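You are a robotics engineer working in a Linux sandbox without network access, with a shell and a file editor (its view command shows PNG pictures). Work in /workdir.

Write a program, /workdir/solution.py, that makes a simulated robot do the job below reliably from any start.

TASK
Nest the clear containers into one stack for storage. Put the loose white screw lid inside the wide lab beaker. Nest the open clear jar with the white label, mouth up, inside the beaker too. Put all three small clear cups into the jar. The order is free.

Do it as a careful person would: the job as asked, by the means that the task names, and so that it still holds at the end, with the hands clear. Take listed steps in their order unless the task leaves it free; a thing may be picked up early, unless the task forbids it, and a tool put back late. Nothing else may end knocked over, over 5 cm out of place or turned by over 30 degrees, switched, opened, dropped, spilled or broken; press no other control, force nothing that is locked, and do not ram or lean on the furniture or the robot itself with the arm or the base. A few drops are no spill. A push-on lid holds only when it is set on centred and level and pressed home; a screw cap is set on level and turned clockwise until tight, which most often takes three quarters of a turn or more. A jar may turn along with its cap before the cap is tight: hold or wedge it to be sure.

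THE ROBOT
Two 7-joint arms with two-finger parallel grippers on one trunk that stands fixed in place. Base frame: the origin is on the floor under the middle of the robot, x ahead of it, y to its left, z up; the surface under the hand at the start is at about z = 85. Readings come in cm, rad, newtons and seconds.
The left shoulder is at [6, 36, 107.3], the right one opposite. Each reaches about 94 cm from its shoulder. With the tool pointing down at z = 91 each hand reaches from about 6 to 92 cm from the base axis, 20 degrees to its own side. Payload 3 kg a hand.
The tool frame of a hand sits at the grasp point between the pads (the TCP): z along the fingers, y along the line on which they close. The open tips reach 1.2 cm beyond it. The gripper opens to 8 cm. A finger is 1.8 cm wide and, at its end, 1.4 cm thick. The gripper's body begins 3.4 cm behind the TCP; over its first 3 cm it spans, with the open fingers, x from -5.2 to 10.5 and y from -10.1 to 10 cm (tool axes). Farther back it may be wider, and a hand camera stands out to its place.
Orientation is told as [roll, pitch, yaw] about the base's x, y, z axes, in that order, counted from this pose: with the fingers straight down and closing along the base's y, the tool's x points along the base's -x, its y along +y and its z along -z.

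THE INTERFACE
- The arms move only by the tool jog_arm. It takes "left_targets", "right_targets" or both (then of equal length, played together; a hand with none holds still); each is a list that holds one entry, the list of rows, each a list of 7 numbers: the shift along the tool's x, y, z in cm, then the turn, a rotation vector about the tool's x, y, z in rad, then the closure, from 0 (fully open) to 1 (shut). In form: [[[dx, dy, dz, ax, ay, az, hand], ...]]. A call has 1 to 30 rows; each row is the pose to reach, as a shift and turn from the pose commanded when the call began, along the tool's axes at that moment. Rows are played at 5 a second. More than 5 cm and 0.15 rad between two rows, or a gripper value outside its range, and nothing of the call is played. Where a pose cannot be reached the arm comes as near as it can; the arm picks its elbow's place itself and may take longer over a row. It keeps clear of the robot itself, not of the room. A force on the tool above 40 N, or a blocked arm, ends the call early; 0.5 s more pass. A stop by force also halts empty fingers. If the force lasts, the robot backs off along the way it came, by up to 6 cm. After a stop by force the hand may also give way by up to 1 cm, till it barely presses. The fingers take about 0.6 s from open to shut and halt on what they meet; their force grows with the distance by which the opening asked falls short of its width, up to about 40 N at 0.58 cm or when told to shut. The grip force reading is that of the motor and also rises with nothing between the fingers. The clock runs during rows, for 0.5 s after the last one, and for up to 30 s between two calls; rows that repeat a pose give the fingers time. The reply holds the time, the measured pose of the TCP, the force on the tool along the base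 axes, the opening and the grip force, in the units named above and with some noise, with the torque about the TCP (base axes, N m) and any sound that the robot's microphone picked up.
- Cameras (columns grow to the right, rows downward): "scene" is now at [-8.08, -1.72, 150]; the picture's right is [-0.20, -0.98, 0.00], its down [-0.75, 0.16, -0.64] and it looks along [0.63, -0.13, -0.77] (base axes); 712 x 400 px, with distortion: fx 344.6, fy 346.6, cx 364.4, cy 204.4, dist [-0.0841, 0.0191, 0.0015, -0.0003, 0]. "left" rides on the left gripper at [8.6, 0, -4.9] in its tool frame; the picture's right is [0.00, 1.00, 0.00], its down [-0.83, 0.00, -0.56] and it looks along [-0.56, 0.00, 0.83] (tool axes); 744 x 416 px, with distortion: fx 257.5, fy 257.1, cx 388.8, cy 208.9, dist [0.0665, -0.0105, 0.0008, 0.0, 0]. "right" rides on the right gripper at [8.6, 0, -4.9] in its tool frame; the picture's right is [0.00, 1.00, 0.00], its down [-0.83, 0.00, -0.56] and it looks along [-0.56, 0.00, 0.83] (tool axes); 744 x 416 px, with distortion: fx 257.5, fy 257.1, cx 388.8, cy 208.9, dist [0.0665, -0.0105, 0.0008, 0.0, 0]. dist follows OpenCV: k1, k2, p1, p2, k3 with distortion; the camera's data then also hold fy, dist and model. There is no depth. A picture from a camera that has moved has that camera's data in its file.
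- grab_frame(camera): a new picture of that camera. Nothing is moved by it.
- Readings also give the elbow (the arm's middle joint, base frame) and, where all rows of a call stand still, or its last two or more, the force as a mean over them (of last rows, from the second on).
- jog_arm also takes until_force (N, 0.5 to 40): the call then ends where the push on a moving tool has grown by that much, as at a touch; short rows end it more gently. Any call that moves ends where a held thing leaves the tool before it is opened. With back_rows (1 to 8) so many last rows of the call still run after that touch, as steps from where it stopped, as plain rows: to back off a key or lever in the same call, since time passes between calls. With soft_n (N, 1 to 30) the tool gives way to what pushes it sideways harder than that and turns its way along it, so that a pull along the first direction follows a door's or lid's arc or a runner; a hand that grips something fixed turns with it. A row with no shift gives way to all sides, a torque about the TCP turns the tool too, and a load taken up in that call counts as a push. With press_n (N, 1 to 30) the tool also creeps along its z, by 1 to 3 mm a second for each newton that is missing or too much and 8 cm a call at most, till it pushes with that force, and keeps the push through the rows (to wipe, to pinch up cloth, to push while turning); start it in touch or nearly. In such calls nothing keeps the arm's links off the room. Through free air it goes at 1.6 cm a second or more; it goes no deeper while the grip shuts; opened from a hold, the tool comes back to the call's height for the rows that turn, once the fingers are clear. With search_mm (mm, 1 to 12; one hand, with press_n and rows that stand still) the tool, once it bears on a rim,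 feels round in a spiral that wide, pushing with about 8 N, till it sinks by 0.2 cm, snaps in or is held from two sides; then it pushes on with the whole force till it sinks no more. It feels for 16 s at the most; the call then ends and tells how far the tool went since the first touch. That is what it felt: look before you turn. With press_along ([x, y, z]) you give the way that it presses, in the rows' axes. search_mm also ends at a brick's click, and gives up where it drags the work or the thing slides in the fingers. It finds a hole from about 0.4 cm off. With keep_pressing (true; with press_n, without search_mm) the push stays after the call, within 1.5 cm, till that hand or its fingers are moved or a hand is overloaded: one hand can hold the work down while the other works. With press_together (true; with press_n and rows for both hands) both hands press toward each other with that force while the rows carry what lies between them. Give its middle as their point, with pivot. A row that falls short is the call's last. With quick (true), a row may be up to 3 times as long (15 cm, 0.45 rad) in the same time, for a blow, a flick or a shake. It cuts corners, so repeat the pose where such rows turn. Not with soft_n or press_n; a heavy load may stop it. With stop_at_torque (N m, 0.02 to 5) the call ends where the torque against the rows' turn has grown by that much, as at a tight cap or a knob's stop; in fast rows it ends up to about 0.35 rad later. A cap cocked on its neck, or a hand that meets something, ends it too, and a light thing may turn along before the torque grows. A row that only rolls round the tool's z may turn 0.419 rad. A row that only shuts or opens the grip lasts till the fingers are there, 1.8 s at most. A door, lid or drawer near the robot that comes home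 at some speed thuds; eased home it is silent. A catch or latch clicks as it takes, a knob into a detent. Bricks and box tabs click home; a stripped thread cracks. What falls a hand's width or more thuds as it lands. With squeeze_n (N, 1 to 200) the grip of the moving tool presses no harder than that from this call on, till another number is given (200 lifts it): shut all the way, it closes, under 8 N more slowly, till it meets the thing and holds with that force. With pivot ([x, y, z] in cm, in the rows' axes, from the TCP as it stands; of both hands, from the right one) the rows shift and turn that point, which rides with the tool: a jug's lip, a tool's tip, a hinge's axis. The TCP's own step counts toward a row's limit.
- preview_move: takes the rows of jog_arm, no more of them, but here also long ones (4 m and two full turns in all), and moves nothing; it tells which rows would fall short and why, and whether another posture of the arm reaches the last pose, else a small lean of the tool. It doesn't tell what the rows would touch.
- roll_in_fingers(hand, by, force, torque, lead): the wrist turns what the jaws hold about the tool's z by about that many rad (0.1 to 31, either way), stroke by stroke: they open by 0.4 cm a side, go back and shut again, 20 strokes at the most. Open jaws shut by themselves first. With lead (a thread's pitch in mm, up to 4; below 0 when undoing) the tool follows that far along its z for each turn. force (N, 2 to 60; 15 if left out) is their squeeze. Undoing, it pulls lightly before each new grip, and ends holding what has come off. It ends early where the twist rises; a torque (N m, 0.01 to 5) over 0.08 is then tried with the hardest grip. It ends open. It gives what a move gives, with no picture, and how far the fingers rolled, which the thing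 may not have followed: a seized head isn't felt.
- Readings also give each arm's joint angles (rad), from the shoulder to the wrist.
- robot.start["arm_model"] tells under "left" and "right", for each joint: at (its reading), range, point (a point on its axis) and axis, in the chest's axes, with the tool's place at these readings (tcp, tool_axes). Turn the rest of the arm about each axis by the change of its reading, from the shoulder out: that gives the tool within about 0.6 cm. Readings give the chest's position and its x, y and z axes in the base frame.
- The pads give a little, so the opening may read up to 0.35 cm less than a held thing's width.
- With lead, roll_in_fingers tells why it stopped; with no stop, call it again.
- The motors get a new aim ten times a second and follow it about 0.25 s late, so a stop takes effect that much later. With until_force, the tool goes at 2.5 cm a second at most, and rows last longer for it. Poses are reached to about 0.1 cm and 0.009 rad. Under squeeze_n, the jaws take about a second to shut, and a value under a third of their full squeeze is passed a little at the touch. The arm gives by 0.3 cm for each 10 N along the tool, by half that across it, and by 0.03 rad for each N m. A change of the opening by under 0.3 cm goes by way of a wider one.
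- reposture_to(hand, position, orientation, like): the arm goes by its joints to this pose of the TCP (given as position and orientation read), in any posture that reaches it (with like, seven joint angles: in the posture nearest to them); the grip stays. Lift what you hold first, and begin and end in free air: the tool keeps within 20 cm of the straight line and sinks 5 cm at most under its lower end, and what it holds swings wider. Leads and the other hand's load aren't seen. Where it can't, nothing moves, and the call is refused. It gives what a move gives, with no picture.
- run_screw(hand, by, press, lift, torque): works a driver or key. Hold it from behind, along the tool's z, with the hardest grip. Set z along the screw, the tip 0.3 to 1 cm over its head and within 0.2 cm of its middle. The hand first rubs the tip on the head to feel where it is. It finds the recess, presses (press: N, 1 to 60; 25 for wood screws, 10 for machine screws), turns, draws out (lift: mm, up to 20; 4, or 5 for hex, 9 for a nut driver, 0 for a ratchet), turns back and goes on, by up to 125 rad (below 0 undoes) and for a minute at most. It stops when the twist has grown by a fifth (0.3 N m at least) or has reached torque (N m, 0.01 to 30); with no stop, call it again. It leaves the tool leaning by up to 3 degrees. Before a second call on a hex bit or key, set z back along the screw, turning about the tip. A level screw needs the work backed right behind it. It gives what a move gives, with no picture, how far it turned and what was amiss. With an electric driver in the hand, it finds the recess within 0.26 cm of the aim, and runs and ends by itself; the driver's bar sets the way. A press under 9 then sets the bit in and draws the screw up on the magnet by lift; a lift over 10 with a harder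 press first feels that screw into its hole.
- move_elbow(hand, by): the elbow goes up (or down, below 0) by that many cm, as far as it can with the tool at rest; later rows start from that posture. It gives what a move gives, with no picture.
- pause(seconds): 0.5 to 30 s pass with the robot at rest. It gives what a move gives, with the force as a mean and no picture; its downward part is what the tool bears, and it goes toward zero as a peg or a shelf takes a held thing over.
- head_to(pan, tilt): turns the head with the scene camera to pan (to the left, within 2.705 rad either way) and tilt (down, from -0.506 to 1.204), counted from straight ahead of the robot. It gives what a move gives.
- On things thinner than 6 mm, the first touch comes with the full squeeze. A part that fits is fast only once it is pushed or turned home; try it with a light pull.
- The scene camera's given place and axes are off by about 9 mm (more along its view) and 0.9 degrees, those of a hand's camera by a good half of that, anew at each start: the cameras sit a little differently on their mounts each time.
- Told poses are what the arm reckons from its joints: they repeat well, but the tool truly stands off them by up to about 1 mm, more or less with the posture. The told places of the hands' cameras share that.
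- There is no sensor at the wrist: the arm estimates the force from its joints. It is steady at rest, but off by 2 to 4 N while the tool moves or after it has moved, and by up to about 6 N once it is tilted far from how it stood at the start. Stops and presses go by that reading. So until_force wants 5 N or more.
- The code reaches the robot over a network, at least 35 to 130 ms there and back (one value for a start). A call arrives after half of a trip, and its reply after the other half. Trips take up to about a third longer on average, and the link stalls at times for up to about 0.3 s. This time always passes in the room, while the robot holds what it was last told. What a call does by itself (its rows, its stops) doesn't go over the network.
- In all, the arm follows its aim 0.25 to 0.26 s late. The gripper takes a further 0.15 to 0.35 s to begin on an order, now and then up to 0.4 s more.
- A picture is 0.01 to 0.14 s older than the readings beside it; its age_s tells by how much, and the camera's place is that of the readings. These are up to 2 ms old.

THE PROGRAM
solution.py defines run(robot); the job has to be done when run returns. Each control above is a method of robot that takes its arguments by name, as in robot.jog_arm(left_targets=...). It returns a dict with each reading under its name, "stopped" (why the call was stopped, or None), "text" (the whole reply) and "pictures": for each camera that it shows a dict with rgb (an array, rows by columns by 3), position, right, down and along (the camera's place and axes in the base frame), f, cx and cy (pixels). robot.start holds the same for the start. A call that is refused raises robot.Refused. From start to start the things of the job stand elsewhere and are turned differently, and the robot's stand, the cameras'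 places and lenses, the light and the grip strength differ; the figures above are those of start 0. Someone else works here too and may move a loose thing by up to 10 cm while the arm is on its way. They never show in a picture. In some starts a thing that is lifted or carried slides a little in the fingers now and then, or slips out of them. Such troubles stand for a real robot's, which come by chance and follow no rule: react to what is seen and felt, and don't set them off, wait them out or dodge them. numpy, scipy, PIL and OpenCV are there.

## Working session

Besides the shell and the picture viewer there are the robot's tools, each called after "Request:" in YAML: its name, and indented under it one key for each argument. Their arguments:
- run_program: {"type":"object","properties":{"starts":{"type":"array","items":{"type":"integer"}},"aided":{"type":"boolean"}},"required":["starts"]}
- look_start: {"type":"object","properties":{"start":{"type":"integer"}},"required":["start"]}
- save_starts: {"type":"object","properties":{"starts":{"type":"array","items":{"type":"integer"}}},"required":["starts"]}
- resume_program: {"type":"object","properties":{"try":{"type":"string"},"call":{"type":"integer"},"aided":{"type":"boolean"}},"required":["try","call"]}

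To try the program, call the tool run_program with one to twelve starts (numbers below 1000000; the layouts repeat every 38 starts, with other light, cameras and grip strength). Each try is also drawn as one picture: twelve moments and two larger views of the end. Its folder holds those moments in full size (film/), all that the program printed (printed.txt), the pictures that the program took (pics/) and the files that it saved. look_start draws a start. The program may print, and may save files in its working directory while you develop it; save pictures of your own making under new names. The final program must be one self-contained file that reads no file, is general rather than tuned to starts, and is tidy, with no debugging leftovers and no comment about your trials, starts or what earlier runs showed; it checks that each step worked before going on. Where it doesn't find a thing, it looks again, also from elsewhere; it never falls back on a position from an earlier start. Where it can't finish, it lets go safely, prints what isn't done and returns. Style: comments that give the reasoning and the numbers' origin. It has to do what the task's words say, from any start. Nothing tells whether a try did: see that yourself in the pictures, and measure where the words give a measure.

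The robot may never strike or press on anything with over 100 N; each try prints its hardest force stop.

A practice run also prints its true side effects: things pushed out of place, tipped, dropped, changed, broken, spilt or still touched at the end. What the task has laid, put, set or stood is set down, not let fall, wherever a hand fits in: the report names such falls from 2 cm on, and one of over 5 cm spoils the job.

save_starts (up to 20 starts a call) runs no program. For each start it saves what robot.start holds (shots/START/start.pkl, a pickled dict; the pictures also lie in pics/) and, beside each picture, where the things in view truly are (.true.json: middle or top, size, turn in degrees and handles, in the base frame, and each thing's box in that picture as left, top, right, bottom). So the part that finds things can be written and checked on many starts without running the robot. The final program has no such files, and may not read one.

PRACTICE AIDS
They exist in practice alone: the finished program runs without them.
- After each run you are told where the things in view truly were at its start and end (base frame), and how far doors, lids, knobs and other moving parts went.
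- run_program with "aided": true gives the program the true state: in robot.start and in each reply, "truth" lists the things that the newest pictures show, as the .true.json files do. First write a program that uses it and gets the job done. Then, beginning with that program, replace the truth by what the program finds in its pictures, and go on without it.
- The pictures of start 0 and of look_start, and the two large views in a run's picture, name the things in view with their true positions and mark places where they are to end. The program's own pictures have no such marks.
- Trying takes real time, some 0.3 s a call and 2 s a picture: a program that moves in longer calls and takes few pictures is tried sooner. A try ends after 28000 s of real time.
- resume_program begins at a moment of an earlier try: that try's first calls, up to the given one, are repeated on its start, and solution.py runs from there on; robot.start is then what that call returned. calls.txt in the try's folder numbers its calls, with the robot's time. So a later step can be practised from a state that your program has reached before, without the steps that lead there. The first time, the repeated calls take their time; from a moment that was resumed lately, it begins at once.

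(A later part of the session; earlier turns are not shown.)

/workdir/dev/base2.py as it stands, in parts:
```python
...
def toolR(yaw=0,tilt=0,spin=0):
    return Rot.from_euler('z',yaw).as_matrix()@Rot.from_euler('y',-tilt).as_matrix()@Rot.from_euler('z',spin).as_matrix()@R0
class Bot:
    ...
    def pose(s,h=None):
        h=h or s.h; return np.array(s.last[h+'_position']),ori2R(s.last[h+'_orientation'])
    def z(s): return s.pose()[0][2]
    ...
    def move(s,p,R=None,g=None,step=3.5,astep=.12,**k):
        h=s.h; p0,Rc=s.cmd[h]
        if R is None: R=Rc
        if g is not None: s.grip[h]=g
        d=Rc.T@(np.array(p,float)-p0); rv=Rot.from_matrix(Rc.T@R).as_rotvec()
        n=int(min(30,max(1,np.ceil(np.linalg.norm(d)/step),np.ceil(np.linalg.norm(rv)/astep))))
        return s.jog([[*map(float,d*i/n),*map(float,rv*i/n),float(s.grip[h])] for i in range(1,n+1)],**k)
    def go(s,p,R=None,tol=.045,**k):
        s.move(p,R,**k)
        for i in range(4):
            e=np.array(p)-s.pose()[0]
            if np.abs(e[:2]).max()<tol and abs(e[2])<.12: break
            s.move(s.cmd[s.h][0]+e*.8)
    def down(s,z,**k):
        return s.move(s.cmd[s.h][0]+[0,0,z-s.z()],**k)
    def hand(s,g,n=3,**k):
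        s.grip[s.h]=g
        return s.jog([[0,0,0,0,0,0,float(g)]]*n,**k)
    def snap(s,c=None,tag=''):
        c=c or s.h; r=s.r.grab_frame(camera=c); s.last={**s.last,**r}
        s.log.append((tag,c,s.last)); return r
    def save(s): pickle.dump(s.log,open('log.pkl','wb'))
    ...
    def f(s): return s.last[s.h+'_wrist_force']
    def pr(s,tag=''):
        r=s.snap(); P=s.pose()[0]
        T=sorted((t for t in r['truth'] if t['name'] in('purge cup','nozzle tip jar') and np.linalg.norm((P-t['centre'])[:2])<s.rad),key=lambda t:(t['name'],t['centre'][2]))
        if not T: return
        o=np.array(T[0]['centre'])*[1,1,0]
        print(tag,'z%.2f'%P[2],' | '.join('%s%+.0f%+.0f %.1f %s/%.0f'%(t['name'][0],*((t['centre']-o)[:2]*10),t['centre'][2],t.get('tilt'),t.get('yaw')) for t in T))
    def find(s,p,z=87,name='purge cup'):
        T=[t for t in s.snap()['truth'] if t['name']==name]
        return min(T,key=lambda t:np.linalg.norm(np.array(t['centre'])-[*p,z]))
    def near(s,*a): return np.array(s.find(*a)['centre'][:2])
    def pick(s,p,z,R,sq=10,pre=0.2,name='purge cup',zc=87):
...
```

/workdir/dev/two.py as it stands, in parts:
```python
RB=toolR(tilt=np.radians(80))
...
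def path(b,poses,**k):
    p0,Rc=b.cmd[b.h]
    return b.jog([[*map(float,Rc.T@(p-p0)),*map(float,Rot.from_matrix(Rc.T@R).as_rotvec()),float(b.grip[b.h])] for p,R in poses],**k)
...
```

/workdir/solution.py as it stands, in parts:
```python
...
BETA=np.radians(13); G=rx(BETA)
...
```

```bash
cd /workdir; for r in runs/02[2-9]* runs/032* runs/034*; do echo "== $r"; head -c 1000 $r/printed.txt | cut -c1-110; echo; done | head -190
```

```text
== runs/022_start0
tilt f=[0.9, 1.6, 0.5] t= 74.7 [62.98, 16.39, 99.68] 3.58 n 63.0 15.7 89.4 1/-175.0 | p 63.0 16.1 97.1 6/-77.0
f=[0.2, -0.1, 0.5] t= 77.0 [62.98, 16.39, 99.01] 3.58 n 62.9 15.6 89.4 0/-175.0 | p 63.0 16.1 96.4 7/-76.0 | p
f=[-0.9, 1.3, 1.7] t= 79.2 [63.0, 16.33, 98.24] 3.58 n 62.9 15.6 89.4 0/-175.0 | p 63.0 16.0 95.6 7/-76.0 | p 
f=[-0.4, 1.4, -0.7] t= 81.5 [63.02, 16.27, 97.34] 3.58 n 62.9 15.7 89.4 1/-175.0 | p 63.0 15.9 94.8 7/-76.0 | 
f=[0.0, 2.0, 2.1] t= 83.7 [63.01, 16.08, 97.04] 3.57 n 63.0 15.6 89.4 1/-175.0 | p 63.0 15.8 94.5 5/-75.0 | p 
f=[0.5, 1.7, 4.1] t= 86.0 [63.03, 16.07, 96.93] 3.55 n 63.0 15.7 89.4 1/-173.0 | p 63.0 15.9 94.4 4/-74.0 | p 
f=[-1.8, 1.1, 2.0] t= 88.9 [63.04, 16.

== runs/023_start0
 t= 91.0 [62.87, 15.62, 98.67] 2.67 n 62.7 15.7 89.4 0/178.0 | p 62.7 15.7 93.9 1/-74.0 | p 62.7 15.7 91.5 1/1
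F 12 amp 0 f=[-0.3, 1.7, 12.4] t= 98.0 [62.78, 15.59, 97.26] 2.67 n 62.8 15.7 89.4 0/178.0 | p 62.8 15.7 94.0 
F 28 amp 0 f=[-1.4, 1.6, 28.1] t= 103.5 [62.95, 15.53, 97.31] 2.67 n 63.0 15.6 89.4 0/178.0 | p 63.0 15.6 94.0
F 28 amp 0 f=[-0.6, 0.0, 27.9] t= 108.9 [62.96, 15.54, 97.34] 2.67 n 63.1 15.6 89.4 0/179.0 | p 63.1 15.6 94.1
F 28 amp 0.05 f=[-0.9, 0.9, 27.1] t= 114.4 [63.0, 15.5, 97.17] 2.67 n 63.1 15.6 89.4 0/179.0 | p 63.1 15.6 93.
F 20 amp 0.12 f=[0.2, 1.5, 18.9] t= 119.8 [62.91, 15.48, 97.26] 2.68 n 63.1 15.6 89.4 0/179.0 | p 63.0 15.6 94

== runs/024_start0
rel t= 23.0 [62.96, 15.64, 97.02] 5.14 n 63.0 15.6 89.4 0/-175.0 | p 63.1 15.6 92.0 2/105.0
  tip 93.6 f=[-0.5, 0.4, 6.3] t= 28.9 [63.01, 17.99, 95.08] 1.56 n 63.0 15.6 89.4 0/-175.0 | p 63.0 15.5 92.0 
  tip 93.2 f=[-1.4, 0.0, 11.1] t= 31.0 [63.03, 18.11, 94.8] 1.57 n 63.0 15.7 89.4 1/-175.0 | p 63.0 15.4 91.9 
  tip 92.8 f=[-1.3, -0.5, 21.0] t= 33.4 [63.08, 18.16, 94.76] 1.57 n 63.1 15.7 89.4 1/-175.0 | p 63.1 15.4 91.
  out t= 35.3 [62.94, 17.69, 96.2] 1.57 n 62.9 15.4 89.4 0/-175.0 | p 62.9 15.1 91.8 10/105.0
 t= 40.5 [72.97, -13.23, 95.63] 6.36 p 72.9 -13.2 87.0 0/37.0
 t= 50.6 [63.0, 15.64, 102.2] 3.64 n 62.9 15.4 89.4 0/-175.0 | p 62.9 15.1 91.8 10/105.0 | p 63.0 15.8 99.8 4/
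rel t= 57.4 [62.93, 15.3, 96.25] 5.25 n 62.9 15.3 89.4 0/-173.0 | p 62.9 15.0 91.8 9/107.0 | p 62.9 15.4 94.3 
  tip 93.6 f=[0.3, -1.1, 20.7] t= 64.1 [63.04, 17.72, 95.57] 3.84 n 63.1 16.3 89.7 12/-174.0 | p 63.3 16.6 92.
  out t= 65.9 [

== runs/025_start0
F 15 amp 0.015 f=[-0.9, 3.4, 11.1] t= 78.1 [63.16, 15.49, 96.47] 3.18 n 63.1 15.6 89.4 0/-175.0 | p 63.1 15.6 
F 15 amp 0.015 f=[-0.4, 0.8, 15.3] t= 82.0 [63.15, 15.54, 96.36] 3.38 n 63.1 15.6 89.4 0/-176.0 | p 63.1 15.6 
F 15 amp 0.015 f=[-0.6, 0.8, 14.9] t= 85.8 [63.17, 15.46, 95.05] 3.36 n 63.1 15.6 89.4 0/-177.0 | p 63.1 15.6 
end t= 88.9 [63.09, 15.61, 98.17] 5.16 n 63.1 15.6 89.4 0/-177.0 | p 63.1 15.6 92.6 3/-74.0 | p 63.1 15.6 90.4

== runs/026_start114
put [63.02, 15.66, 103.96] n 63.0 15.6 89.4 0/-175.0 | p 63.0 15.6 91.9 1/-92.0
put [63.05, 15.57, 103.99] n 63.0 15.6 89.4 0/-175.0 | p 63.0 15.6 92.0 1/-92.0 | p 63.0 15.6 94.7 1/44.0
put [63.02, 15.57, 103.99] n 63.0 15.6 89.4 0/-175.0 | p 63.0 15.6 92.0 0/-92.0 | p 63.0 15.6 97.4 0/95.0 | p 
F 8/0.015 f=6.2 [63.02, 15.58, 100.09] n 63.0 15.6 89.4 0/-175.0 | p 63.1 15.6 91.5 1/-92.0 | p 63.0 15.6 96.9
F 8/0.015 f=7.8 [63.07, 15.61, 99.88] n 63.0 15.6 89.4 0/-175.0 | p 63.0 15.6 91.3 1/-92.0 | p 63.0 15.6 96.6 
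F 8/0.015 f=7.9 [63.04, 15.63, 99.88] n 63.0 15.6 89.4 0/-175.0 | p 63.0 15.7 91.3 1/-92.0 | p 63.0 15.6 96.6 
F 12/0.015 f=10.5 [63.04, 15.64, 99.85] n 63.0 15.6 89.4 0/-175.0 | p 63.1 15.7 91.3 1/-92.0 | p 63.0 15.6 96.
F 16/0.015 f=15.9 [63.05, 15.66, 99.77] n 63.0 15.6 89.4 1/-175.0 | p 63.1 15.7 91.2 1/-92.0 | p 63.1 15.7 

== runs/026_start38
put [62.98, 15.67, 103.98] n 63.0 15.6 89.4 0/-175.0 | p 63.0 15.7 92.0 2/-87.0
STOP stopped in row 6 (right hand): the held thing left the tool; the commanded pose is now the measured one
Traceback (most recent call last):
  File "solution.py", line 78, in run
    bring('right',[72.9,-13.2],97.9); bring('right',[72.5,-24.1],100.6)
    ~~~~~^^^^^^^^^^^^^^^^^^^^^^^^^^^
  File "solution.py", line 70, in bring
    a=b.pick(a,89.7,R,sq=8); b.move(h,[*a,104],R); b.move(h,[*J,104],Rs)
                                      ^^^^^^^^
TypeError: Value after * must be an iterable, not NoneType

== runs/026_start76
put [62.95, 15.65, 104.03] n 63.0 15.6 89.4 0/-175.0 | p 63.0 15.5 91.9 2/-70.0
put [62.93, 15.63, 103.94] n 63.0 15.6 89.4 0/-175.0 | p 63.0 15.5 91.9 2/-70.0 | p 63.0 15.6 94.6 2/29.0
put [63.02, 15.58, 103.92] n 63.0 15.6 89.4 0/-175.0 | p 63.0 15.7 91.6 3/-70.0 | p 63.0 15.9 97.6 20/103.0 | 
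F 8/0.015 f=0.8 [62.99, 15.62, 99.64] n 63.0 15.6 89.4 0/-175.0 | p 63.0 15.7 91.6 4/-70.0 | p 63.0 16.0 97.6 
F 8/0.015 f=5.6 [63.07, 15.62, 98.74] n 63.0 15.8 89.5 3/-175.0 | p 63.0 16.1 91.7 1/-70.0 | p 63.0 16.6 97.7 
F 8/0.015 f=4.7 [62.97, 15.68, 97.81] n 63.0 15.7 89.4 1/-175.0 | p 63.0 15.6 91.4 5/-70.0 | p 63.0 16.9 97.3 
F 8/0.015 f=7.6 [63.0, 15.69, 97.68] n 63.0 15.7 89.4 1/-175.0 | p 63.0 15.6 91.4 6/-70.0 | p 63.1 16.9 97.3 6
F 12/0.015 f=11.6 [63.0, 15.7, 97.58] n 63.0 15.7 89.4 1/-175.0 | p 63.1 15.5 91.4 6/-70.0 | p 63.1 1

== runs/027_start0
dn [64.99, -9.97, 103.49] [0.002, 0.0, 0.0]
up [65.0, -10.0, 104.89] [0.0, 0.002, 0.0]
dn [64.97, -9.99, 103.48] [-0.002, -0.005, -0.002]
up [64.97, -10.01, 104.87] [-0.002, -0.005, 0.0]
dn [64.96, -9.98, 103.48] [-0.002, -0.005, 0.0]
up [64.98, -9.99, 104.86] [-0.002, -0.005, 0.0]
dn [64.95, -9.98, 103.52] [-0.002, -0.005, 0.0]
up [64.99, -9.99, 104.91] [-0.002, -0.005, 0.0]
still [64.99, -9.98, 104.93] [-0.002, -0.005, 0.0]
dn.2 [64.99, -10.01, 104.71] [-0.002, -0.005, 0.0]
dn.2 [64.99, -10.0, 104.59] [-0.002, -0.005, 0.0]
dn.2 [64.99, -9.99, 104.4] [-0.002, -0.005, 0.0]
dn.2 [64.99, -9.99, 104.18] [-0.002, -0.005, 0.0]
dn.2 [65.0, -9.99, 103.98] [-0.002, -0.005, 0.0]
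y.03 [65.0, -9.99, 103.98] [-0.002, -0.005, 0.0]
y.03 [65.0, -9.99, 103.98] [-0.002, -0.005, 0.0]
y.03 [65.0, -9.99, 103.98] [-0.002, -0.005, 0.0]
y.03 [65.0, -9.89, 103.99] [-0.002, -0.005, 0.0]
y.03 [65.01, -9.89, 103.99] [-0.002, -0.005, 0.0]
slow1 [65.01, -9.88, 102.91] [-0.002, -0.005, 0.0]
slow1 [64.99, -9.85, 101

== runs/028_start114
put z101.06 n+0+0 89.4 0/-175 | p+1+0 92.0 3/-105
in z97.78 n+0+0 89.4 0/-175 | p+1+0 92.0 3/-105 | p+0+0 95.1 0/44
F 12/0.015 f=10.5 z96.74 n+0+0 89.4 1/-175 | p+0+0 91.7 1/-105 | p+0+0 94.1 0/43
F 12/0.015 f=11.1 z96.63 n+0+0 89.4 0/-175 | p+0+0 91.7 1/-105 | p+0+0 94.0 0/43
F 16/0.015 f=14.2 z96.53 n+0+0 89.4 0/-175 | p+0-1 91.7 2/-105 | p+0+0 93.9 1/43
F 20/0.015 f=20.2 z96.39 n+0+0 89.4 0/-175 | p+1+0 91.6 2/-105 | p+1+0 93.8 0/43
F 20/0.015 f=20.6 z96.39 n+0+0 89.4 0/-175 | p+1+0 91.6 2/-105 | p+1+0 93.8 1/43
F 20/0.030 f=15.1 z95.71 n+0+0 89.4 0/-176 | p+0-1 91.4 2/-106 | p+0-1 93.7 1/42
F 20/0.030 f=20.1 z95.05 n+0+0 89.4 1/-176 | p+0-1 91.3 2/-106 | p+0-1 93.6 1/42
end z100.01 n+0+0 89.4 0/-176 | p+0-1 91.3 3/-106 | p+0+0 93.6 2/42
in z98.98 n+0+0 89.8 35/-174 | p-3+9 91.6 42/-114 | p-7+25 93.5 42/36 | p+1-3 96.4 4/97
F 12/0.015 f=13.0 z99.19 n+0+0 89.8 33/-174 | p-3+8 91.6 41/-114 | p-7+25 93.6 41/37 | p+1-4 96.6 3/97
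F 16/0.015 f=14.5 z99.14 n+0+0 89.8 34/-174 | p-3+8 91.6 4

== runs/028_start152
put z101.02 n+0+0 89.4 0/-175 | p+2+0 87.4 0/-70
in z97.75 n+0+0 89.4 0/-175 | p+2+0 87.4 0/-70 | p+0+2 95.0 5/31
F 12/0.015 f=0.8 z95.25 n+0+0 89.4 0/-175 | p+2+0 87.4 0/-70 | p+0+1 92.5 5/31
F 12/0.015 f=12.6 z94.99 n+0+0 89.4 0/-175 | p+1+1 87.4 0/-70 | p+0+2 92.3 5/31
end z100.55 n+0+0 89.4 0/-175 | p+1+1 87.4 0/-70 | p+0+2 92.0 4/33
in z97.76 n+0+0 89.4 0/-175 | p+1+1 87.4 0/-70 | p+0+2 92.0 4/33 | p-1+0 95.1 0/128
F 12/0.015 f=11.4 z97.10 n+0+0 89.4 0/-176 | p+2+1 87.4 0/-71 | p+0+2 91.9 3/32 | p+0+1 94.5 1/127
F 12/0.015 f=13.7 z96.99 n+0+0 89.4 0/-177 | p+2+0 87.4 0/-72 | p+1+1 91.9 3/31 | p+0+0 94.4 1/126
F 16/0.015 f=15.6 z96.89 n+0+0 89.4 1/-177 | p+1+0 87.4 1/-73 | p+0+1 91.9 3/30 | p+0+0 94.3 1/126
F 20/0.015 f=20.6 z96.80 n+0+0 89.4 1/-178 | p+1+0 87.4 1/-74 | p+0+1 92.0 2/29 | p+0+1 94.2 1/126
F 20/0.030 f=19.4 z96.68 n+0+0 89.4 1/-180 | p+2+0 87.4 1/-75 | p+1+1 92.0 3/28 | p+1+0 94.2 3/125
F 20/0.045 f=19.2 z96.25 n+0+0 89.4 0/179 | p+1+0 87.4 0/-76 | p+0+1 92.0 2/26 | 

== runs/028_start38
put z101.03 n+0+0 89.4 0/-175 | p+0+1 92.0 2/-87
in z97.79 n+0+0 89.4 0/-175 | p+0+1 92.0 2/-87 | p+0+0 95.1 0/44
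F 12/0.015 f=10.5 z97.03 n+0+0 89.4 0/-175 | p+0+1 92.0 1/-87 | p+0+1 94.4 1/43
F 12/0.015 f=12.2 z96.98 n+0+0 89.4 0/-177 | p+0+1 92.0 1/-89 | p+0+1 94.4 1/43
F 16/0.015 f=17.1 z96.90 n+0+0 89.4 0/-177 | p+0+0 92.0 1/-89 | p+0+0 94.3 1/43
F 20/0.015 f=16.1 z96.64 n+0+0 89.4 0/-178 | p+0+0 92.0 1/-90 | p+0+0 94.3 1/43
F 20/0.015 f=19.2 z96.26 n+0+0 89.4 0/-179 | p+0+1 92.0 2/-91 | p+1+0 94.3 2/43
F 20/0.015 f=17.4 z95.78 n+0+0 89.4 0/-180 | p+0+1 92.0 1/-92 | p+1+1 94.3 1/42
F 20/0.015 f=19.8 z95.75 n+0+0 89.4 0/-180 | p+0+1 92.0 1/-92 | p+1+1 94.3 1/42
F 20/0.030 f=19.2 z95.17 n+0+0 89.4 0/180 | p+0+1 92.0 1/-92 | p+0+0 94.3 1/42
end z99.92 n+0+0 89.4 0/180 | p-1+1 92.0 1/-92 | p+0+0 94.3 1/43
in z99.06 n+0+0 89.8 34/-178 | p-3+15 92.0 33/-94 | p-6+29 94.1 33/42 | p+0-3 96.4 3/110
F 12/0.015 f=11.0 z98.79 n+0+0 89.8 36/-177 | p-4+16 91.9 35/-94 | p-7+31 94.1 35/42 | p+0-4 

== runs/028_start76
put z100.90 n+0+0 89.4 0/-175 | p+0+0 91.9 1/-73
in z97.78 n+0+0 89.4 0/-175 | p+0+0 91.9 1/-73 | p+1+0 95.2 0/23
F 12/0.015 f=7.2 z96.97 n+0+0 89.4 1/-175 | p+0+0 91.9 1/-73 | p+0+0 94.3 0/24
F 12/0.015 f=12.0 z96.84 n+0+0 89.4 0/-175 | p+0+0 91.9 0/-74 | p+0+0 94.3 0/24
F 12/0.015 f=13.7 z96.85 n+0+0 89.4 0/-176 | p+0+0 91.9 0/-74 | p+0+0 94.3 0/24
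F 16/0.015 f=17.8 z96.83 n+0+0 89.4 0/-176 | p+0-1 91.9 0/-74 | p+0+0 94.3 0/25
F 20/0.015 f=19.8 z96.84 n+0+0 89.4 0/-176 | p+1+0 91.9 0/-74 | p+1+0 94.3 0/25
F 20/0.030 f=18.0 z96.46 n+0+0 89.4 0/-175 | p+0+0 92.0 1/-73 | p+0+0 94.3 1/26
F 20/0.030 f=20.8 z96.24 n+0+0 89.4 0/-175 | p+1+0 92.0 0/-73 | p+0+0 94.3 1/26
F 20/0.030 f=17.5 z95.93 n+0+0 89.4 0/-175 | p+0+0 92.0 1/-73 | p+0+0 94.3 1/26
F 20/0.030 f=19.7 z95.69 n+0+0 89.4 0/-175 | p+0+0 92.0 0/-73 | p+0+0 94.3 0/26
F 20/0.030 f=18.2 z95.69 n+0+0 89.4 0/-175 | p+1+0 92.0 0/-73 | p+0+0 94.3 0/26
F 20/0.045 f=20.7 z95.56 n+0+0 89.4 0/-175 | p+0+0 92.0 1/-73 | p+0+0 94.2 1/27
F 20/0.

== runs/029_start190
Z 98.2
put 98.2 z103.02 n+0+0 89.4 0/-175 | p+0+0 91.8 1/-67
put 98.2 z102.95 n+0+0 89.4 0/-175 | p+0+0 91.8 1/-67 | p+0+0 94.5 1/31
put 100.7 z102.94 n+0+0 89.4 0/-175 | p+0+0 91.8 1/-67 | p+0+0 94.5 1/31 | p+0-1 97.2 2/116

== runs/029_start228
Z 99.5
put 99.5 z102.95 n+0+0 89.4 0/-175 | p+0+0 91.8 0/-67
put 99.5 z103.01 n+0+0 89.4 0/-175 | p+0+0 91.9 0/-67 | p+0+0 94.6 0/23
put 100.8 z102.92 n+0+0 89.4 0/-175 | p+0+0 91.9 0/-67 | p+0+0 94.6 0/23 | p+0+0 97.3 0/108

== runs/029_start266
Z 99.5
put 99.5 z103.02 n+0+0 89.4 0/-175 | p+0+0 91.9 1/-72
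put 99.5 z103.00 n+0+0 89.4 0/-175 | p+0+0 91.9 1/-72 | p+0+0 94.6 1/29
put 100.8 z102.93 n+0+0 89.4 0/-175 | p+0+0 91.9 1/-72 | p+0+0 94.6 1/29 | p+0+0 97.2 1/98

== runs/029_start304
Z 98.2
put 98.2 z102.97 n+0+0 89.4 0/-175 | p+0+0 92.0 1/-90
put 98.2 z102.96 n+0+0 89.4 0/-175 | p+0+0 92.0 1/-90 | p+0+0 94.6 0/23
put 100.8 z102.95 n+0+0 89.4 0/-175 | p+0+0 92.0 1/-90 | p+0+0 94.6 0/23 | p+0+0 97.3 1/93

== runs/029_start342
Z 98.2
put 98.2 z103.07 n+0+0 89.4 0/-175 | p+0+0 92.0 0/-76
put 98.2 z103.00 n+0+0 89.4 0/-175 | p+0+0 92.0 0/-76 | p+0+0 94.7 0/46
put 100.9 z102.95 n+0+0 89.4 0/-175 | p+0+0 92.0 0/-76 | p+0+0 94.7 0/46 | p+0+0 97.4 0/93

== runs/032_start57
[-1.157, -1.649, 1.854, 2.26, 0.178, -0.305, 1.583]
5.47
put A106.0 Jt0 +1+5 87.4 t0 y13
put A106.0 Jt0 +2+5 87.4 t0 y15|+2+3 91.3 t9 y33
put A100.4 Jt0 +2+5 87.4 t0 y15|+1+3 91.3 t8 y34|+0+0 97.8 t0 y23
```

```bash
cd /workdir; grep -l -i "inside\|inner" dev/e*.py; for i in 14 15 16 17 18 19; do echo "--- e$i"; head -c 700 dev/e$i.py; echo; done
```

```text
--- e14
def run(robot):
    b=Aid(robot); h='right'; R=toolR(); b.grip[h]=.35
    b.last=robot.pause(seconds=.5)
    J=[63,15.6]
    b.move(h,[*J,99.5],R); b.hand(h,.35)
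    b.go(h,[*J,96.9],R); b.hand(h,1.,squeeze_n=30); b.pr('grip')
    for F,amp in((6,.06),(6,.12),(12,.12),(20,.12),(28,.12)):
        rows=[]
        for i in range(1,25):
            a=i*np.pi/4; m=amp*min(1,i/3,(24-i)/3)
            rows.append([0,0,0,float(m*np.cos(a)),float(m*np.sin(a)),0,1.])
        r=b.jog(h,rows,press_n=F,pivot=[0,0,3.2]); b.pr('F %s amp %s f=%s'%(F,amp,r[h+'_wrist_force']))
        if b.pose(h)[0][2]<95.6: break
    b.move(h,b.pose(h)[0]+[0,0,2],R); b.pr('end')

--- e15
def run(robot):
    b=Aid(robot); h='right'; R=toolR(); b.grip[h]=.35
    b.last=robot.pause(seconds=.5)
    J=[63,15.6]; a=[70.9,13.1]
    b.move(h,[60,10,110],R); b.move(h,[55,-30,118],R)
    h=b.h='left'
    b.move(h,[*a,108],R)
    for k in range(3):
        a=b.pick(a,89.5,R,sq=25); b.move(h,[*a,104],R)
        b.move(h,[*J,104],R); J=b.near(J,89.4,'nozzle tip jar')[:2]
        if b.w()>3: break
    b.go(h,[*J,101.8],R); b.pr('above')
    b.move(h,[*J,100.2],R,step=.3); b.pr('nested')

--- e16
def run(robot):
    b=Aid(robot); R=toolR()
    b.move('right',[60,-25,117],R)
    h=b.h='left'; a=[70.9,13.1]
    b.move(h,[*a,108],R)
    for k in range(3):
        a=b.pick(a,89.6,R,sq=20); b.move(h,[*a,104],R); b.move(h,[60,38,108],R)
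        if b.w()>3: break
    h=b.h='right'
    b.move(h,[68,-20,105],R)
    a=[72.5,-24.1]
    for k in range(4):
        a=b.pick(a,89.6,R,sq=8); b.move(h,[*a,95],R,step=1.5); b.move(h,[72.9,-13.2,95],R)
        if b.w()<3: continue
        p=b.near([72.9,-13.2])[:2]; b.go(h,[*p,94],R)
        if b.w()>3: break
    b.move(h,[*p,92.5],R,step=.5); b.hand(h,.3); b.move(h,[*p,95],R)
    for k in range(3):
        p=b.pick(p,89.6,R,sq=8); b.move(h,[*p,102],R)

--- e17
SPIN=0
def run(robot):
    b=Aid(robot); h='right'; R=toolR(spin=np.radians(SPIN)); b.grip={'left':1.,'right':1.}
    b.last=robot.pause(seconds=.5)
    J=[63,15.6]
    b.go(h,[*J,99],R); b.move(h,[*J,95.3],R,step=.5); b.hand(h,.35); b.pr('released')
    b.move(h,[*J,101],R); b.move(h,[55,-25,115],toolR(),step=4.5)
    h=b.h='left'; R=toolR()
    b.move(h,[*J,104],R); J=b.near(J,89.4,'nozzle tip jar')[:2]
    b.go(h,[*J,101.8],R); b.pr('above')
    b.move(h,[*J,100.2],R,step=.3); b.pr('nested')
    for k in range(10):
        rows=[]; amp=.1; N=18
        for i in range(1,N+1):
            a=i*np.pi/4; m=amp*min(1,i/2,(N-i)/2)
            rows.append([0,0,0,float(m*np.cos(a)),float(m*np.sin(
--- e18
AX=0   # direction of tilt axis in tool frame (deg): 0 = about tool x
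def run(robot):
    b=Aid(robot); h=b.h='left'; R=toolR(); b.grip={'left':1.,'right':.35}
    b.last=robot.pause(seconds=.5)
    ax=np.array([np.cos(np.radians(AX)),np.sin(np.radians(AX)),0]); T=.13
    def piv(): return [0,0,float(max(2,b.pose(h)[0][2]-93.3))]
    r=b.jog(h,[[0,0,0,*map(float,ax*T*i/5),1.] for i in range(1,6)],press_n=3,pivot=piv()); b.pr('tilt f=%s'%(r[h+'_wrist_force'],))
    for k in range(8):
        rows=[]; amp=.035; N=8
        for i in range(1,N+1):
            a=i*np.pi/3.5; m=amp*min(1,i/1,(N-i)/1)
            rows.append([0,0,0,float(m*np.cos(a)),float(m*np.sin(a)),0,1.])
        r=b.jog(h,rows
--- e19
def run(robot):
    b=Aid(robot); h=b.h='left'; R=toolR(); b.grip={'left':1.,'right':.35}
    b.last=robot.pause(seconds=.5)
    b.hand(h,.35); b.move(h,b.pose(h)[0]+[0,0,2.5],R); g=1-2.6/8; b.hand(h,g)
    J=b.near([63,15.6],89.4,'nozzle tip jar')[:2]
    b.go(h,[*J,97.4],R)
    def wob(amp,N=24):
        rows=[]
        for i in range(1,N+1):
            a=i*np.pi/4; m=amp*min(1,i/3,(N-i)/3)
            rows.append([0,0,0,float(m*np.cos(a)),float(m*np.sin(a)),0,g])
        return rows
    for F,amp in ((12,0),(28,0),(28,0),(28,.05),(20,.12)):
        r=b.jog(h,wob(amp),press_n=F,pivot=[0,0,3.5]); b.pr('F %s amp %s f=%s'%(F,amp,r[h+'_wrist_force'],))
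        if b.pose(h)[0][2]<96.3: break
 
```

```bash
cd /workdir; for r in runs/034* runs/035_start209 runs/035_start247 runs/035_start95 runs/036*; do echo "== $r"; grep -v "^  \|Trace" $r/printed.txt | head -c 1100 | cut -c1-100; echo; done; cat dev/e30.py
```

```text
== runs/034_start133
put A104.0 Jt0 +0+0 92.0 t2 y17
in A97.7 Jt0 +1-1 92.0 t2 y17|+1-1 95.1 t0 y20
f4 A96.5 Jt0 +0+0 92.0 t2 y22|+0-1 94.3 t4 y21
f3 A95.6 Jt1 +2+3 91.9 t9 y22|+1-1 94.2 t10 y20
end A95.5 Jt1 +1+3 91.9 t7 y22|+1+0 94.2 t6 y20
put A103.8 Jt1 +1+3 91.9 t7 y22|+0+0 94.3 t7 y20

== runs/034_start171
put A104.0 Jt0 -3+4 87.4 t0 y5
put A104.0 Jt0 -3+4 87.4 t0 y5|+0-1 91.4 t2 y30
in A97.0 Jt0 -3+4 87.4 t0 y5|+2-2 91.5 t7 y30|+1+0 94.4 t1 y34
f6 A96.0 Jt1 -1+4 87.4 t1 y5|+1-2 91.4 t7 y34|+1+0 93.7 t4 y33
f6 A95.6 Jt1 -1+3 87.4 t1 y6|+1-2 91.4 t6 y35|+1-1 93.7 t3 y34
end A95.6 Jt1 -2+3 87.4 t2 y6|+0-3 91.4 t8 y35|+0+0 93.7 t7 y34
put A103.6 Jt1 -1+2 87.5 t2 y6|+0-3 91.4 t8 y35|+0+0 93.8 t7 y34

== runs/034_start209
put A104.0 Jt0 +1+1 91.9 t5 y22
in A97.6 Jt0 +1+1 92.0 t4 y22|+0+1 95.0 t0 y29
f4 A96.4 Jt0 +2+1 91.9 t3 y26|+1-1 94.2 t6 y28
f4 A95.7 Jt0 +1+2 91.2 t5 y29|+0+0 93.6 t7 y27
end A95.4 Jt1 -1+3 90.9 t8 y29|+1+1 93.3 t4 y27
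put A104.0 Jt0 -1+3 90.9 t8 y29|+0+0 93.4 t6 y28

== runs/034_start247
put A104.0 Jt0 -1+5 87.5 t0 y12
put A104.0 Jt0 -1+5 87.5 t1 y13|+0+0 91.5 t1 y31
in A97.2 Jt0 -2+5 87.4 t0 y11|+0+0 91.5 t2 y29|+0+0 94.6 t0 y12
f4 A96.1 Jt1 -1+3 87.5 t3 y13|-1-3 91.4 t6 y32|+0-1 93.9 t4 y13
end A95.5 Jt1 +1-1 87.6 t7 y10|+0-3 91.3 t8 y33|+0+0 93.7 t9 y11
put A103.9 Jt1 +0-1 87.6 t7 y11|+0-3 91.2 t8 y33|+0+0 93.7 t8 y10

== runs/034_start95
put A104.1 Jt0 +4+3 87.4 t0 y28
put A104.0 Jt0 +5+3 87.4 t1 y28|-1+0 91.4 t4 y31
in A97.2 Jt0 +4+2 87.4 t0 y28|-4-1 91.5 t10 y32|-1+0 94.6 t0 y18
f0 A96.0 Jt1 +5+2 87.4 t1 y27|-3-2 91.4 t9 y30|+1-1 94.0 t9 y21
end A95.5 Jt1 +4+2 87.4 t1 y27|-4-2 91.4 t10 y29|+0+0 93.9 t11 y20
put A103.8 Jt1 +4+1 87.5 t2 y27|-4-2 91.5 t11 y29|+1-1 94.0 t11 y21

== runs/035_start209
put A104.0 Jt0 +1+0 92.0 t3 y22
in A97.8 Jt0 +1+0 92.0 t3 y22|-1+0 95.1 t0 y15
f2 A97.4 Jt0 +1+0 92.0 t3 y22|-2+0 94.8 t8 y21
f1 A97.3 Jt0 +1+0 92.0 t4 y23|-2+1 94.6 t7 y23
f4 A97.2 Jt0 +1+1 92.0 t4 y22|-1+1 94.5 t7 y22
f0 A97.1 Jt0 +1+0 92.0 t4 y22|-1+1 94.4 t6 y22
f4 A97.0 Jt0 +2+0 92.0 t4 y23|+0+0 94.4 t6 y23
end A97.0 Jt0 +1+0 92.0 t4 y23|-1+0 94.4 t6 y23
put A104.0 Jt0 +1+0 92.0 t4 y22|-1+0 94.4 t5 y22

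== runs/035_start247
put A104.0 Jt0 +1+0 91.9 t2 y24
in A97.7 Jt0 +1+0 91.9 t2 y24|+0+1 95.1 t0 y14
f5 A97.5 Jt0 +1+1 92.0 t2 y25|-1+1 94.9 t6 y12
f0 A97.5 Jt1 +0+0 92.0 t2 y24|-1+1 94.9 t6 y14
f3 A97.3 Jt0 +0+0 92.0 t2 y24|-1+0 94.7 t6 y21
f3 A97.1 Jt0 +2+1 91.9 t4 y25|+0+1 94.5 t6 y21
f5 A97.0 Jt0 +1+1 91.9 t5 y24|-1+1 94.4 t6 y20
end A97.0 Jt0 +2+0 91.9 t5 y25|+0+0 94.4 t6 y21
put A104.1 Jt0 +1+0 91.9 t5 y25|-1+0 94.4 t5 y22

== runs/035_start95
put A104.0 Jt0 -5+0 87.4 t0 y32
put A104.0 Jt0 -5+0 87.4 t0 y32|+1+0 92.1 t4 y14
lying

== runs/036_start247
grip +1-0 91.9|-1-0 94.4
t55 +2+0 92.0|-0+0 94.5
 roll +2-0 92.0|-1-0 94.6
 roll +2-0 92.0|+0-0 94.6
up +1+1 92.0|-0-0 94.7
t70 +1-0 92.0|-1-1 94.7
 roll +1-0 92.0|-1-1 94.7
 roll +1+1 92.0|-0-0 94.7
up +2-0 92.0|+0-1 94.6
t85 +2-0 92.0|-0-0 94.7
 roll +2+2 92.1|-1-1 94.7
 roll +2+2 92.0|-2+1 95.0
up +3+2 92.0|-1-0 94.8
STOP stopped in row 4 (right hand): the force on the tool passed its limit at 40 N (the reading
down A103.1 Jt91 

def run(robot):
    b=Bot(robot); R=toolR()
    rng=np.random.default_rng(int(robot.start['pictures']['scene']['rgb'].sum()))
    b.h='left'; b.move([45,30,118],R)
    b.h='right'; J=np.array([64,3.]); top=0; Rs=toolR(spin=rng.uniform(-.3,.3))
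    for i,a in enumerate(([68,-7],[65,-25],[59,-26])):
        b.move([*a,106],R,step=4.5)
        a=b.pick(np.array(a),89.65,R,sq=15); b.move([*a,104],R,step=2.5)
        b.move([*J,104],Rs)
        if b.w()<3: return
        J=b.near(J,89.4,'nozzle tip jar'); K=J+rng.normal(0,.04,2); b.go([*K,max(99,top+7.5)],Rs)
        if b.w()<3: return
        if top>91.7:
            z=top+2.6+3.2; b.down(z,step=.5); rel(b,'in'); z=twist(b,K,z,95.45,Rs)
            if i==2: wobble(b,K,z,95.45,R=Rs,show=7,feed=.2)
        elif i==2:
            z=top+2.6+3.2; b.down(z,step=.5); rel(b,'in'); wobble(b,K,z,95.45,R=Rs,show=7,feed=.2)
        else: path(b,[lean(K,z,Rs,t,zp=94.4) for z,t in((98,0),(97.5,.03),(97,.05),(96.5,.08),(96,.1),(95.6,.11),(95.3,.11),(95.3,.11))])
        b.hand(.35); b.down(104); C=rel(b,'put'); top=C[-1][1]['centre'][2]
        if top>93 and i<2: break
    b.move([45,-30,125],toolR(tilt=1.2),astep=.14); robot.head_to(pan=1.5,tilt=0)
```

```bash
cd /workdir; cat > dev/e34.py <<'E'
def run(robot):
    b=Bot(robot); R=toolR(); b.h='left'; b.move([45,30,118],R); b.h='right'
    J=np.array([64,3.]); b.move([*J,104],R,g=1.); J=b.near(J,89.4,'nozzle tip jar'); b.go([*J,96],R); f0=b.f()[2]
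    b.down(90,step=.3,until_force=6); print('neck depth',93.8-(b.z()-1.2),b.f(),b.w()); b.move([*J,104],R)
    a=np.array([65,-25.]); b.move([*a,100],R); a=b.near(a); b.go([*a,91.5],R)
    b.down(86,step=.3,until_force=6); print('cup depth',89-(b.z()-1.2),b.f()); b.move([*a,91.5],R); b.pr('free')
    b.go([*a,89.3],R)
    for w in (.4,.8,1.2):
        b.hand(1-w/8,n=5,squeeze_n=10); print(w,b.w(),b.last['right_gripper_force']); 
        b.down(90.5,step=.5); b.pr('lift'); b.down(89.3,step=.5)
        if b.w()<w-.2: break
    b.down(94); b.snap(); b.save()
E
cat dev/base2.py dev/two.py dev/e34.py > solution.py
```

```text
(no output)
```

Request:
run_program:
  starts: [19]
  aided: true

```text
start 19: the program ran to its end; ended at 31 s after 28 calls; force stops 0; side effects: cup is still touched; picture: runs/040_start19/film.png
truly, at the start (base frame, cm): lid middle [61.0, -8.0, 85.7], turned -90.0 degrees; lab beaker middle [59.7, 13.4, 89.7], turned 7.0 degrees; nozzle tip jar middle [64.0, 3.2, 89.4], turned 157.0 degrees; purge cup middle [67.5, -7.4, 87.0], turned 6.0 degrees; purge cup middle [64.9, -25.1, 87.0], turned 107.0 degrees; purge cup middle [58.8, -26.1, 87.0], turned 69.0 degrees; nozzle tip middle [74.0, 19.5, 86.5], turned -90.0 degrees; nozzle tip middle [74.0, 16.0, 86.5], turned -90.0 degrees; nozzle tip middle [74.0, 23.0, 86.5], turned -90.0 degrees; nozzle tip middle [74.0, 12.5, 86.5], turned -90.0 degrees; sponge middle [76.0, -26.0, 86.6]; lid middle [86.0, -12.0, 97.3], turned -90.0 degrees; lab balance tare button middle [84.4, 26.0, 91.1], slid to -0.0 (shut 0.0, open 0.2); degreaser spray bottle trigger middle [93.0, -34.9, 103.0], turned to -0.0 degrees (shut 0.0, open 20.0)
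truly, at the end (base frame, cm): lid middle [61.0, -8.0, 85.7], turned -90.0 degrees; lab beaker middle [59.7, 13.4, 89.7], turned 7.0 degrees; nozzle tip jar middle [64.0, 3.2, 89.4], turned 157.0 degrees; purge cup middle [67.5, -7.4, 87.0], turned 6.0 degrees; purge cup middle [64.6, -25.2, 91.6], turned 107.0 degrees; purge cup middle [58.8, -26.1, 87.0], turned 69.0 degrees; sponge middle [76.0, -26.0, 86.6]; alcohol bottle middle [86.0, -12.0, 91.4], turned -90.0 degrees; lid middle [86.0, -12.0, 97.3], turned -90.0 degrees; degreaser spray bottle middle [92.0, -32.0, 96.2], turned 110.0 degrees; degreaser spray bottle trigger middle [93.0, -34.9, 103.0], turned to -0.0 degrees (shut 0.0, open 20.0); nozzle tip middle [74.0, 12.5, 86.5], turned -90.0 degrees; white print button middle [94.0, 3.5, 96.6], slid to -0.0 (shut 0.0, open 0.4); nozzle tip middle [74.0, 16.0, 86.5], turned -90.0 degrees; nozzle tip middle [74.0, 23.0, 86.5], turned -90.0 degrees; lot card middle [67.0, 50.0, 85.0], turned -86.0 degrees
truly, parts that move: lab balance tare button slides from 0 (shut) to 2 (open) mm: -0 at the start, -0 to -0 on the way, -0 at the end; degreaser spray bottle trigger turns from 0 (shut) to 20 (open) degrees: -0 at the start, -0 to -0 on the way, -0 at the end; white print button slides from 0 (shut) to 4 (open) mm: -0 at the start, -0 to -0 on the way, -0 at the end; printer power switch turns from 0 (shut) to 90 (open) degrees: 90 at the start, 90 to 90 on the way, 90 at the end
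STOP stopped in row 14 (right hand): the force on the tool changed by as much as was asked; the
neck depth 2.3299999999999983 [0.5, 0.9, -0.2] 0.0
STOP stopped in row 7 (right hand): the force on the tool changed by as much as was asked; the 
cup depth 0.14000000000000057 [0.4, 1.7, -1.2]
free z91.54 p+0+0 88.7 0/107
0.4 0.0 0.0
lift z89.57 p+0+0 87.2 0/107
```

```bash
cd /workdir; cat > dev/e35.py <<'E'
def cu(b,tag,a):
    t=b.find(a); print(tag,'z%.2f w%.2f g%.1f f%.1f'%(b.z(),b.w(),b.last['right_gripper_force'],b.f()[2]),np.round(np.array(t['centre'])-[*b.pose()[0][:2],0],1),t['tilt'],t['yaw'])
def run(robot):
    b=Bot(robot); R=toolR(); b.h='left'; b.move([45,30,118],R); b.h='right'
    a=np.array([65,-25.]); b.move([*a,100],R,g=1.); t=b.find(a); a=np.array(t['centre'][:2])
    y=np.radians((t['yaw']+18+18)%36-18); R=toolR(yaw=y); print(np.degrees(y))
    b.go([*a,91],R); b.hand(1.,squeeze_n=10)
    for d in (.3,.5,.7,.9,1.1):
        b.down(90.2-d,step=.15); cu(b,'in %.1f'%d,a)
        if b.f()[2]>5: break
        b.hand(1-.8/8,n=5); cu(b,'  open',a)
        b.down(91.2-d,step=.4); cu(b,'  lift',a); b.down(90.3-d,step=.3)
        b.hand(1.,n=5); b.down(91,step=.4); cu(b,'  shut',a)
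    b.down(94); b.snap(); b.save()
E
cat dev/base2.py dev/two.py dev/e35.py > solution.py
```

```text
(no output)
```

Request:
run_program:
  starts: [19]
  aided: true

```text
start 19: the program ran to its end; ended at 26 s after 21 calls; force stops 0; side effects: cup is still touched; picture: runs/041_start19/film.png
truly, at the start (base frame, cm): lid middle [61.0, -8.0, 85.7], turned -90.0 degrees; lab beaker middle [59.7, 13.4, 89.7], turned 7.0 degrees; nozzle tip jar middle [64.0, 3.2, 89.4], turned 157.0 degrees; purge cup middle [67.5, -7.4, 87.0], turned 6.0 degrees; purge cup middle [64.9, -25.1, 87.0], turned 107.0 degrees; purge cup middle [58.8, -26.1, 87.0], turned 69.0 degrees; nozzle tip middle [74.0, 19.5, 86.5], turned -90.0 degrees; nozzle tip middle [74.0, 16.0, 86.5], turned -90.0 degrees; nozzle tip middle [74.0, 23.0, 86.5], turned -90.0 degrees; nozzle tip middle [74.0, 12.5, 86.5], turned -90.0 degrees; sponge middle [76.0, -26.0, 86.6]; lid middle [86.0, -12.0, 97.3], turned -90.0 degrees; lab balance tare button middle [84.4, 26.0, 91.1], slid to -0.0 (shut 0.0, open 0.2); degreaser spray bottle trigger middle [93.0, -34.9, 103.0], turned to -0.0 degrees (shut 0.0, open 20.0)
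truly, at the end (base frame, cm): lid middle [61.0, -8.0, 85.7], turned -90.0 degrees; lab beaker middle [59.7, 13.4, 89.7], turned 7.0 degrees; nozzle tip jar middle [64.0, 3.2, 89.4], turned 157.0 degrees; purge cup middle [67.5, -7.4, 87.0], turned 6.0 degrees; purge cup middle [64.9, -25.1, 90.9], turned 108.0 degrees; purge cup middle [58.8, -26.1, 87.0], turned 69.0 degrees; sponge middle [76.0, -26.0, 86.6]; alcohol bottle middle [86.0, -12.0, 91.4], turned -90.0 degrees; lid middle [86.0, -12.0, 97.3], turned -90.0 degrees; degreaser spray bottle middle [92.0, -32.0, 96.2], turned 110.0 degrees; degreaser spray bottle trigger middle [93.0, -34.9, 103.0], turned to -0.0 degrees (shut 0.0, open 20.0); nozzle tip middle [74.0, 12.5, 86.5], turned -90.0 degrees; white print button middle [94.0, 3.5, 96.6], slid to -0.0 (shut 0.0, open 0.4); nozzle tip middle [74.0, 16.0, 86.5], turned -90.0 degrees; nozzle tip middle [74.0, 23.0, 86.5], turned -90.0 degrees; lot card middle [67.0, 50.0, 85.0], turned -86.0 degrees
truly, parts that move: lab balance tare button slides from 0 (shut) to 2 (open) mm: -0 at the start, -0 to -0 on the way, -0 at the end; degreaser spray bottle trigger turns from 0 (shut) to 20 (open) degrees: -0 at the start, -0 to -0 on the way, -0 at the end; white print button slides from 0 (shut) to 4 (open) mm: -0 at the start, -0 to -0 on the way, -0 at the end
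17.0
in 0.3 z89.83 w0.00 g32.3 f0.2 [ 0. -0. 87.] 0 107.0
  open z89.84 w0.34 g0.1 f-0.3 [ 0. -0. 87.] 1 108.0
  lift z90.93 w0.34 g0.2 f-2.1 [ 0.   0.  88.1] 1 108.0
  shut z91.04 w0.00 g0.0 f-1.8 [ 0.   0.  88.1] 1 108.0
in 0.5 z89.94 w0.00 g0.1 f5.1 [ 0. -0. 87.] 1 108.0
```

```bash
cd /workdir; cat > dev/lean2.py <<'E'
def rx(a): return Rot.from_rotvec([a,0,0]).as_matrix()
def rz(a): return Rot.from_rotvec([0,0,a]).as_matrix()
def rv(v): return Rot.from_rotvec(v).as_matrix()
class S: G=rx(np.radians(13))
def state(b,tag):
    T=b.snap('right')['truth']; J=[t for t in T if t['name']=='nozzle tip jar'][0]; G=S.G
    C=sorted(((G.T@(np.array(t['centre'])-J['centre'])+[0,0,89.4],t) for t in T if t['name']=='purge cup' and np.linalg.norm(np.array(t['centre'])-J['centre'])<9 and (t['centre'][2]>87.3)),key=lambda e:e[0][2])
    if tag: print(tag,'J%d/%d'%(J['tilt'],J['yaw']%30),'|'.join('%+.0f%+.0f %.1f t%s y%d'%(*(c[:2]*10),c[2],t['tilt'],t['yaw']%36) for c,t in C))
    return np.array(J['centre'])+G@[0,0,4.4],[c[2] for c,t in C]
def at(M,h,t=(-.11,0),tw=0,piv=0):
    Q=S.G@rv([*t,0]); return M-S.G@[0,0,piv]+Q@[0,0,h+piv],Q@rz(tw)@toolR()
def cone(b,M,h,hend,tw,feed=.15,amp=.11,fmax=4,n=25,stop=None,show=5):
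    f0=b.f()[2]
    for rev in range(n):
        dz=feed if b.f()[2]-f0<fmax else 0
        path(b,[at(M,h-dz*i/8,amp*min(1,rev+i/8)*np.array([-np.cos(i*np.pi/4),np.sin(i*np.pi/4)]),tw,.6) for i in range(1,9)]); h-=dz
        c=state(b,'f%.0f h%.1f'%(b.f()[2]-f0,h) if rev%show==show-1 else '')[1]
        if h<hend or b.last['stopped'] or (stop and stop(c)): break
    path(b,[at(M,h,(0,0),tw)]*2); state(b,'end%d h%.1f f%.0f'%(rev,h,b.f()[2]-f0)); return h
def wrap(a,p): return (a+p/2)%p-p/2
def setup(b,BETA,jy=15):
    R=toolR(); W=np.array([59.3,-1])
    b.h='left'; b.move([45,30,118],R)
    b.h='right'; J=np.array([64,3.]); Rj=toolR(yaw=np.radians(wrap(157-15,30)))
    a=b.pick(J,94.1,Rj,sq=20,pre=.1,name='nozzle tip jar',zc=89.4); Rj=toolR(yaw=np.radians(jy-15))
    b.move([*a,94.6]); b.go([*W,94.6],Rj); b.down(94.05,step=.3); b.hand(.1); b.down(104); J=b.near(W,89.4,'nozzle tip jar'); b.move([62,-22,108],R)
    b.h='left'; b.move([46,10,112],RB,astep=.14); b.move([48,J[1],92.5],RB); b.go([J[0]-4,J[1],91.2],RB); b.go([*J,90.5],RB,step=1)
    b.hand(1.,squeeze_n=25); E=np.array([J[0],J[1]-2.75,85]); p=b.cmd['left'][0]-E
    L=[(E+rx(BETA*k/5)@p-[0,0,.01*k],rx(BETA*k/5)@RB) for k in range(6)]; path(b,L[1:]); b.h='right'; S.G=rx(BETA)
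    return J,L
def fetch(b,a,J):
    R=toolR(); b.move([*a,106],R,step=4.5); t=b.find(a); Rc=toolR(yaw=np.radians(wrap(t['yaw'],36)))
    a=b.pick(np.array(t['centre'][:2]),89.65,Rc,sq=12); b.move([*a,91]); b.move([66,-9,91],R); b.move([66,-9,103],R); b.move([*J,103],R)
    return b.w()>3
E
cat > dev/e36.py <<'E'
def run(robot):
    b=Bot(robot); rng=np.random.default_rng(int(robot.start['pictures']['scene']['rgb'].sum()))
    J,L=setup(b,np.radians(13)); top=0
    for i,a in enumerate(([68,-7],[65,-25],[59,-26])):
        if not fetch(b,a,J): return
        tw=np.radians(18+rng.uniform(-6,6))
        if i==2 and top<91.6: b.h='left'; path(b,L[-2::-1]); b.h='right'; S.G=np.eye(3)
        M=state(b,'')[0]+[*rng.normal(0,.04,2),0]; h=max(3.5,top-93.8+2.6+4.6); b.move(*at(M,h+1,(-.06,0),tw)); b.go(*at(M,h,(-.06,0),tw))
        if b.w()<3: return
        if top>91.6 or i==2:
            h=top-93.8+2.6+3.1; b.move(*at(M,h,(0,0),tw),step=.4); state(b,'in')
            h=cone(b,M,h,1.75,tw,stop=lambda c:i==1 and c[0]<88)
        if i<2 and state(b,'')[1][:1]<[88] or i==0: b.move(*at(M,1.7,tw=tw),step=.4); state(b,'pre%.0f'%np.degrees(tw))
        b.hand(.35); b.move(*at(M,10,tw=tw)); top=state(b,'put')[1][-1]
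        if top>93 and i<2: break
E
cat dev/base2.py dev/two.py dev/lean2.py dev/e36.py > solution.py
```

```text
(no output)
```

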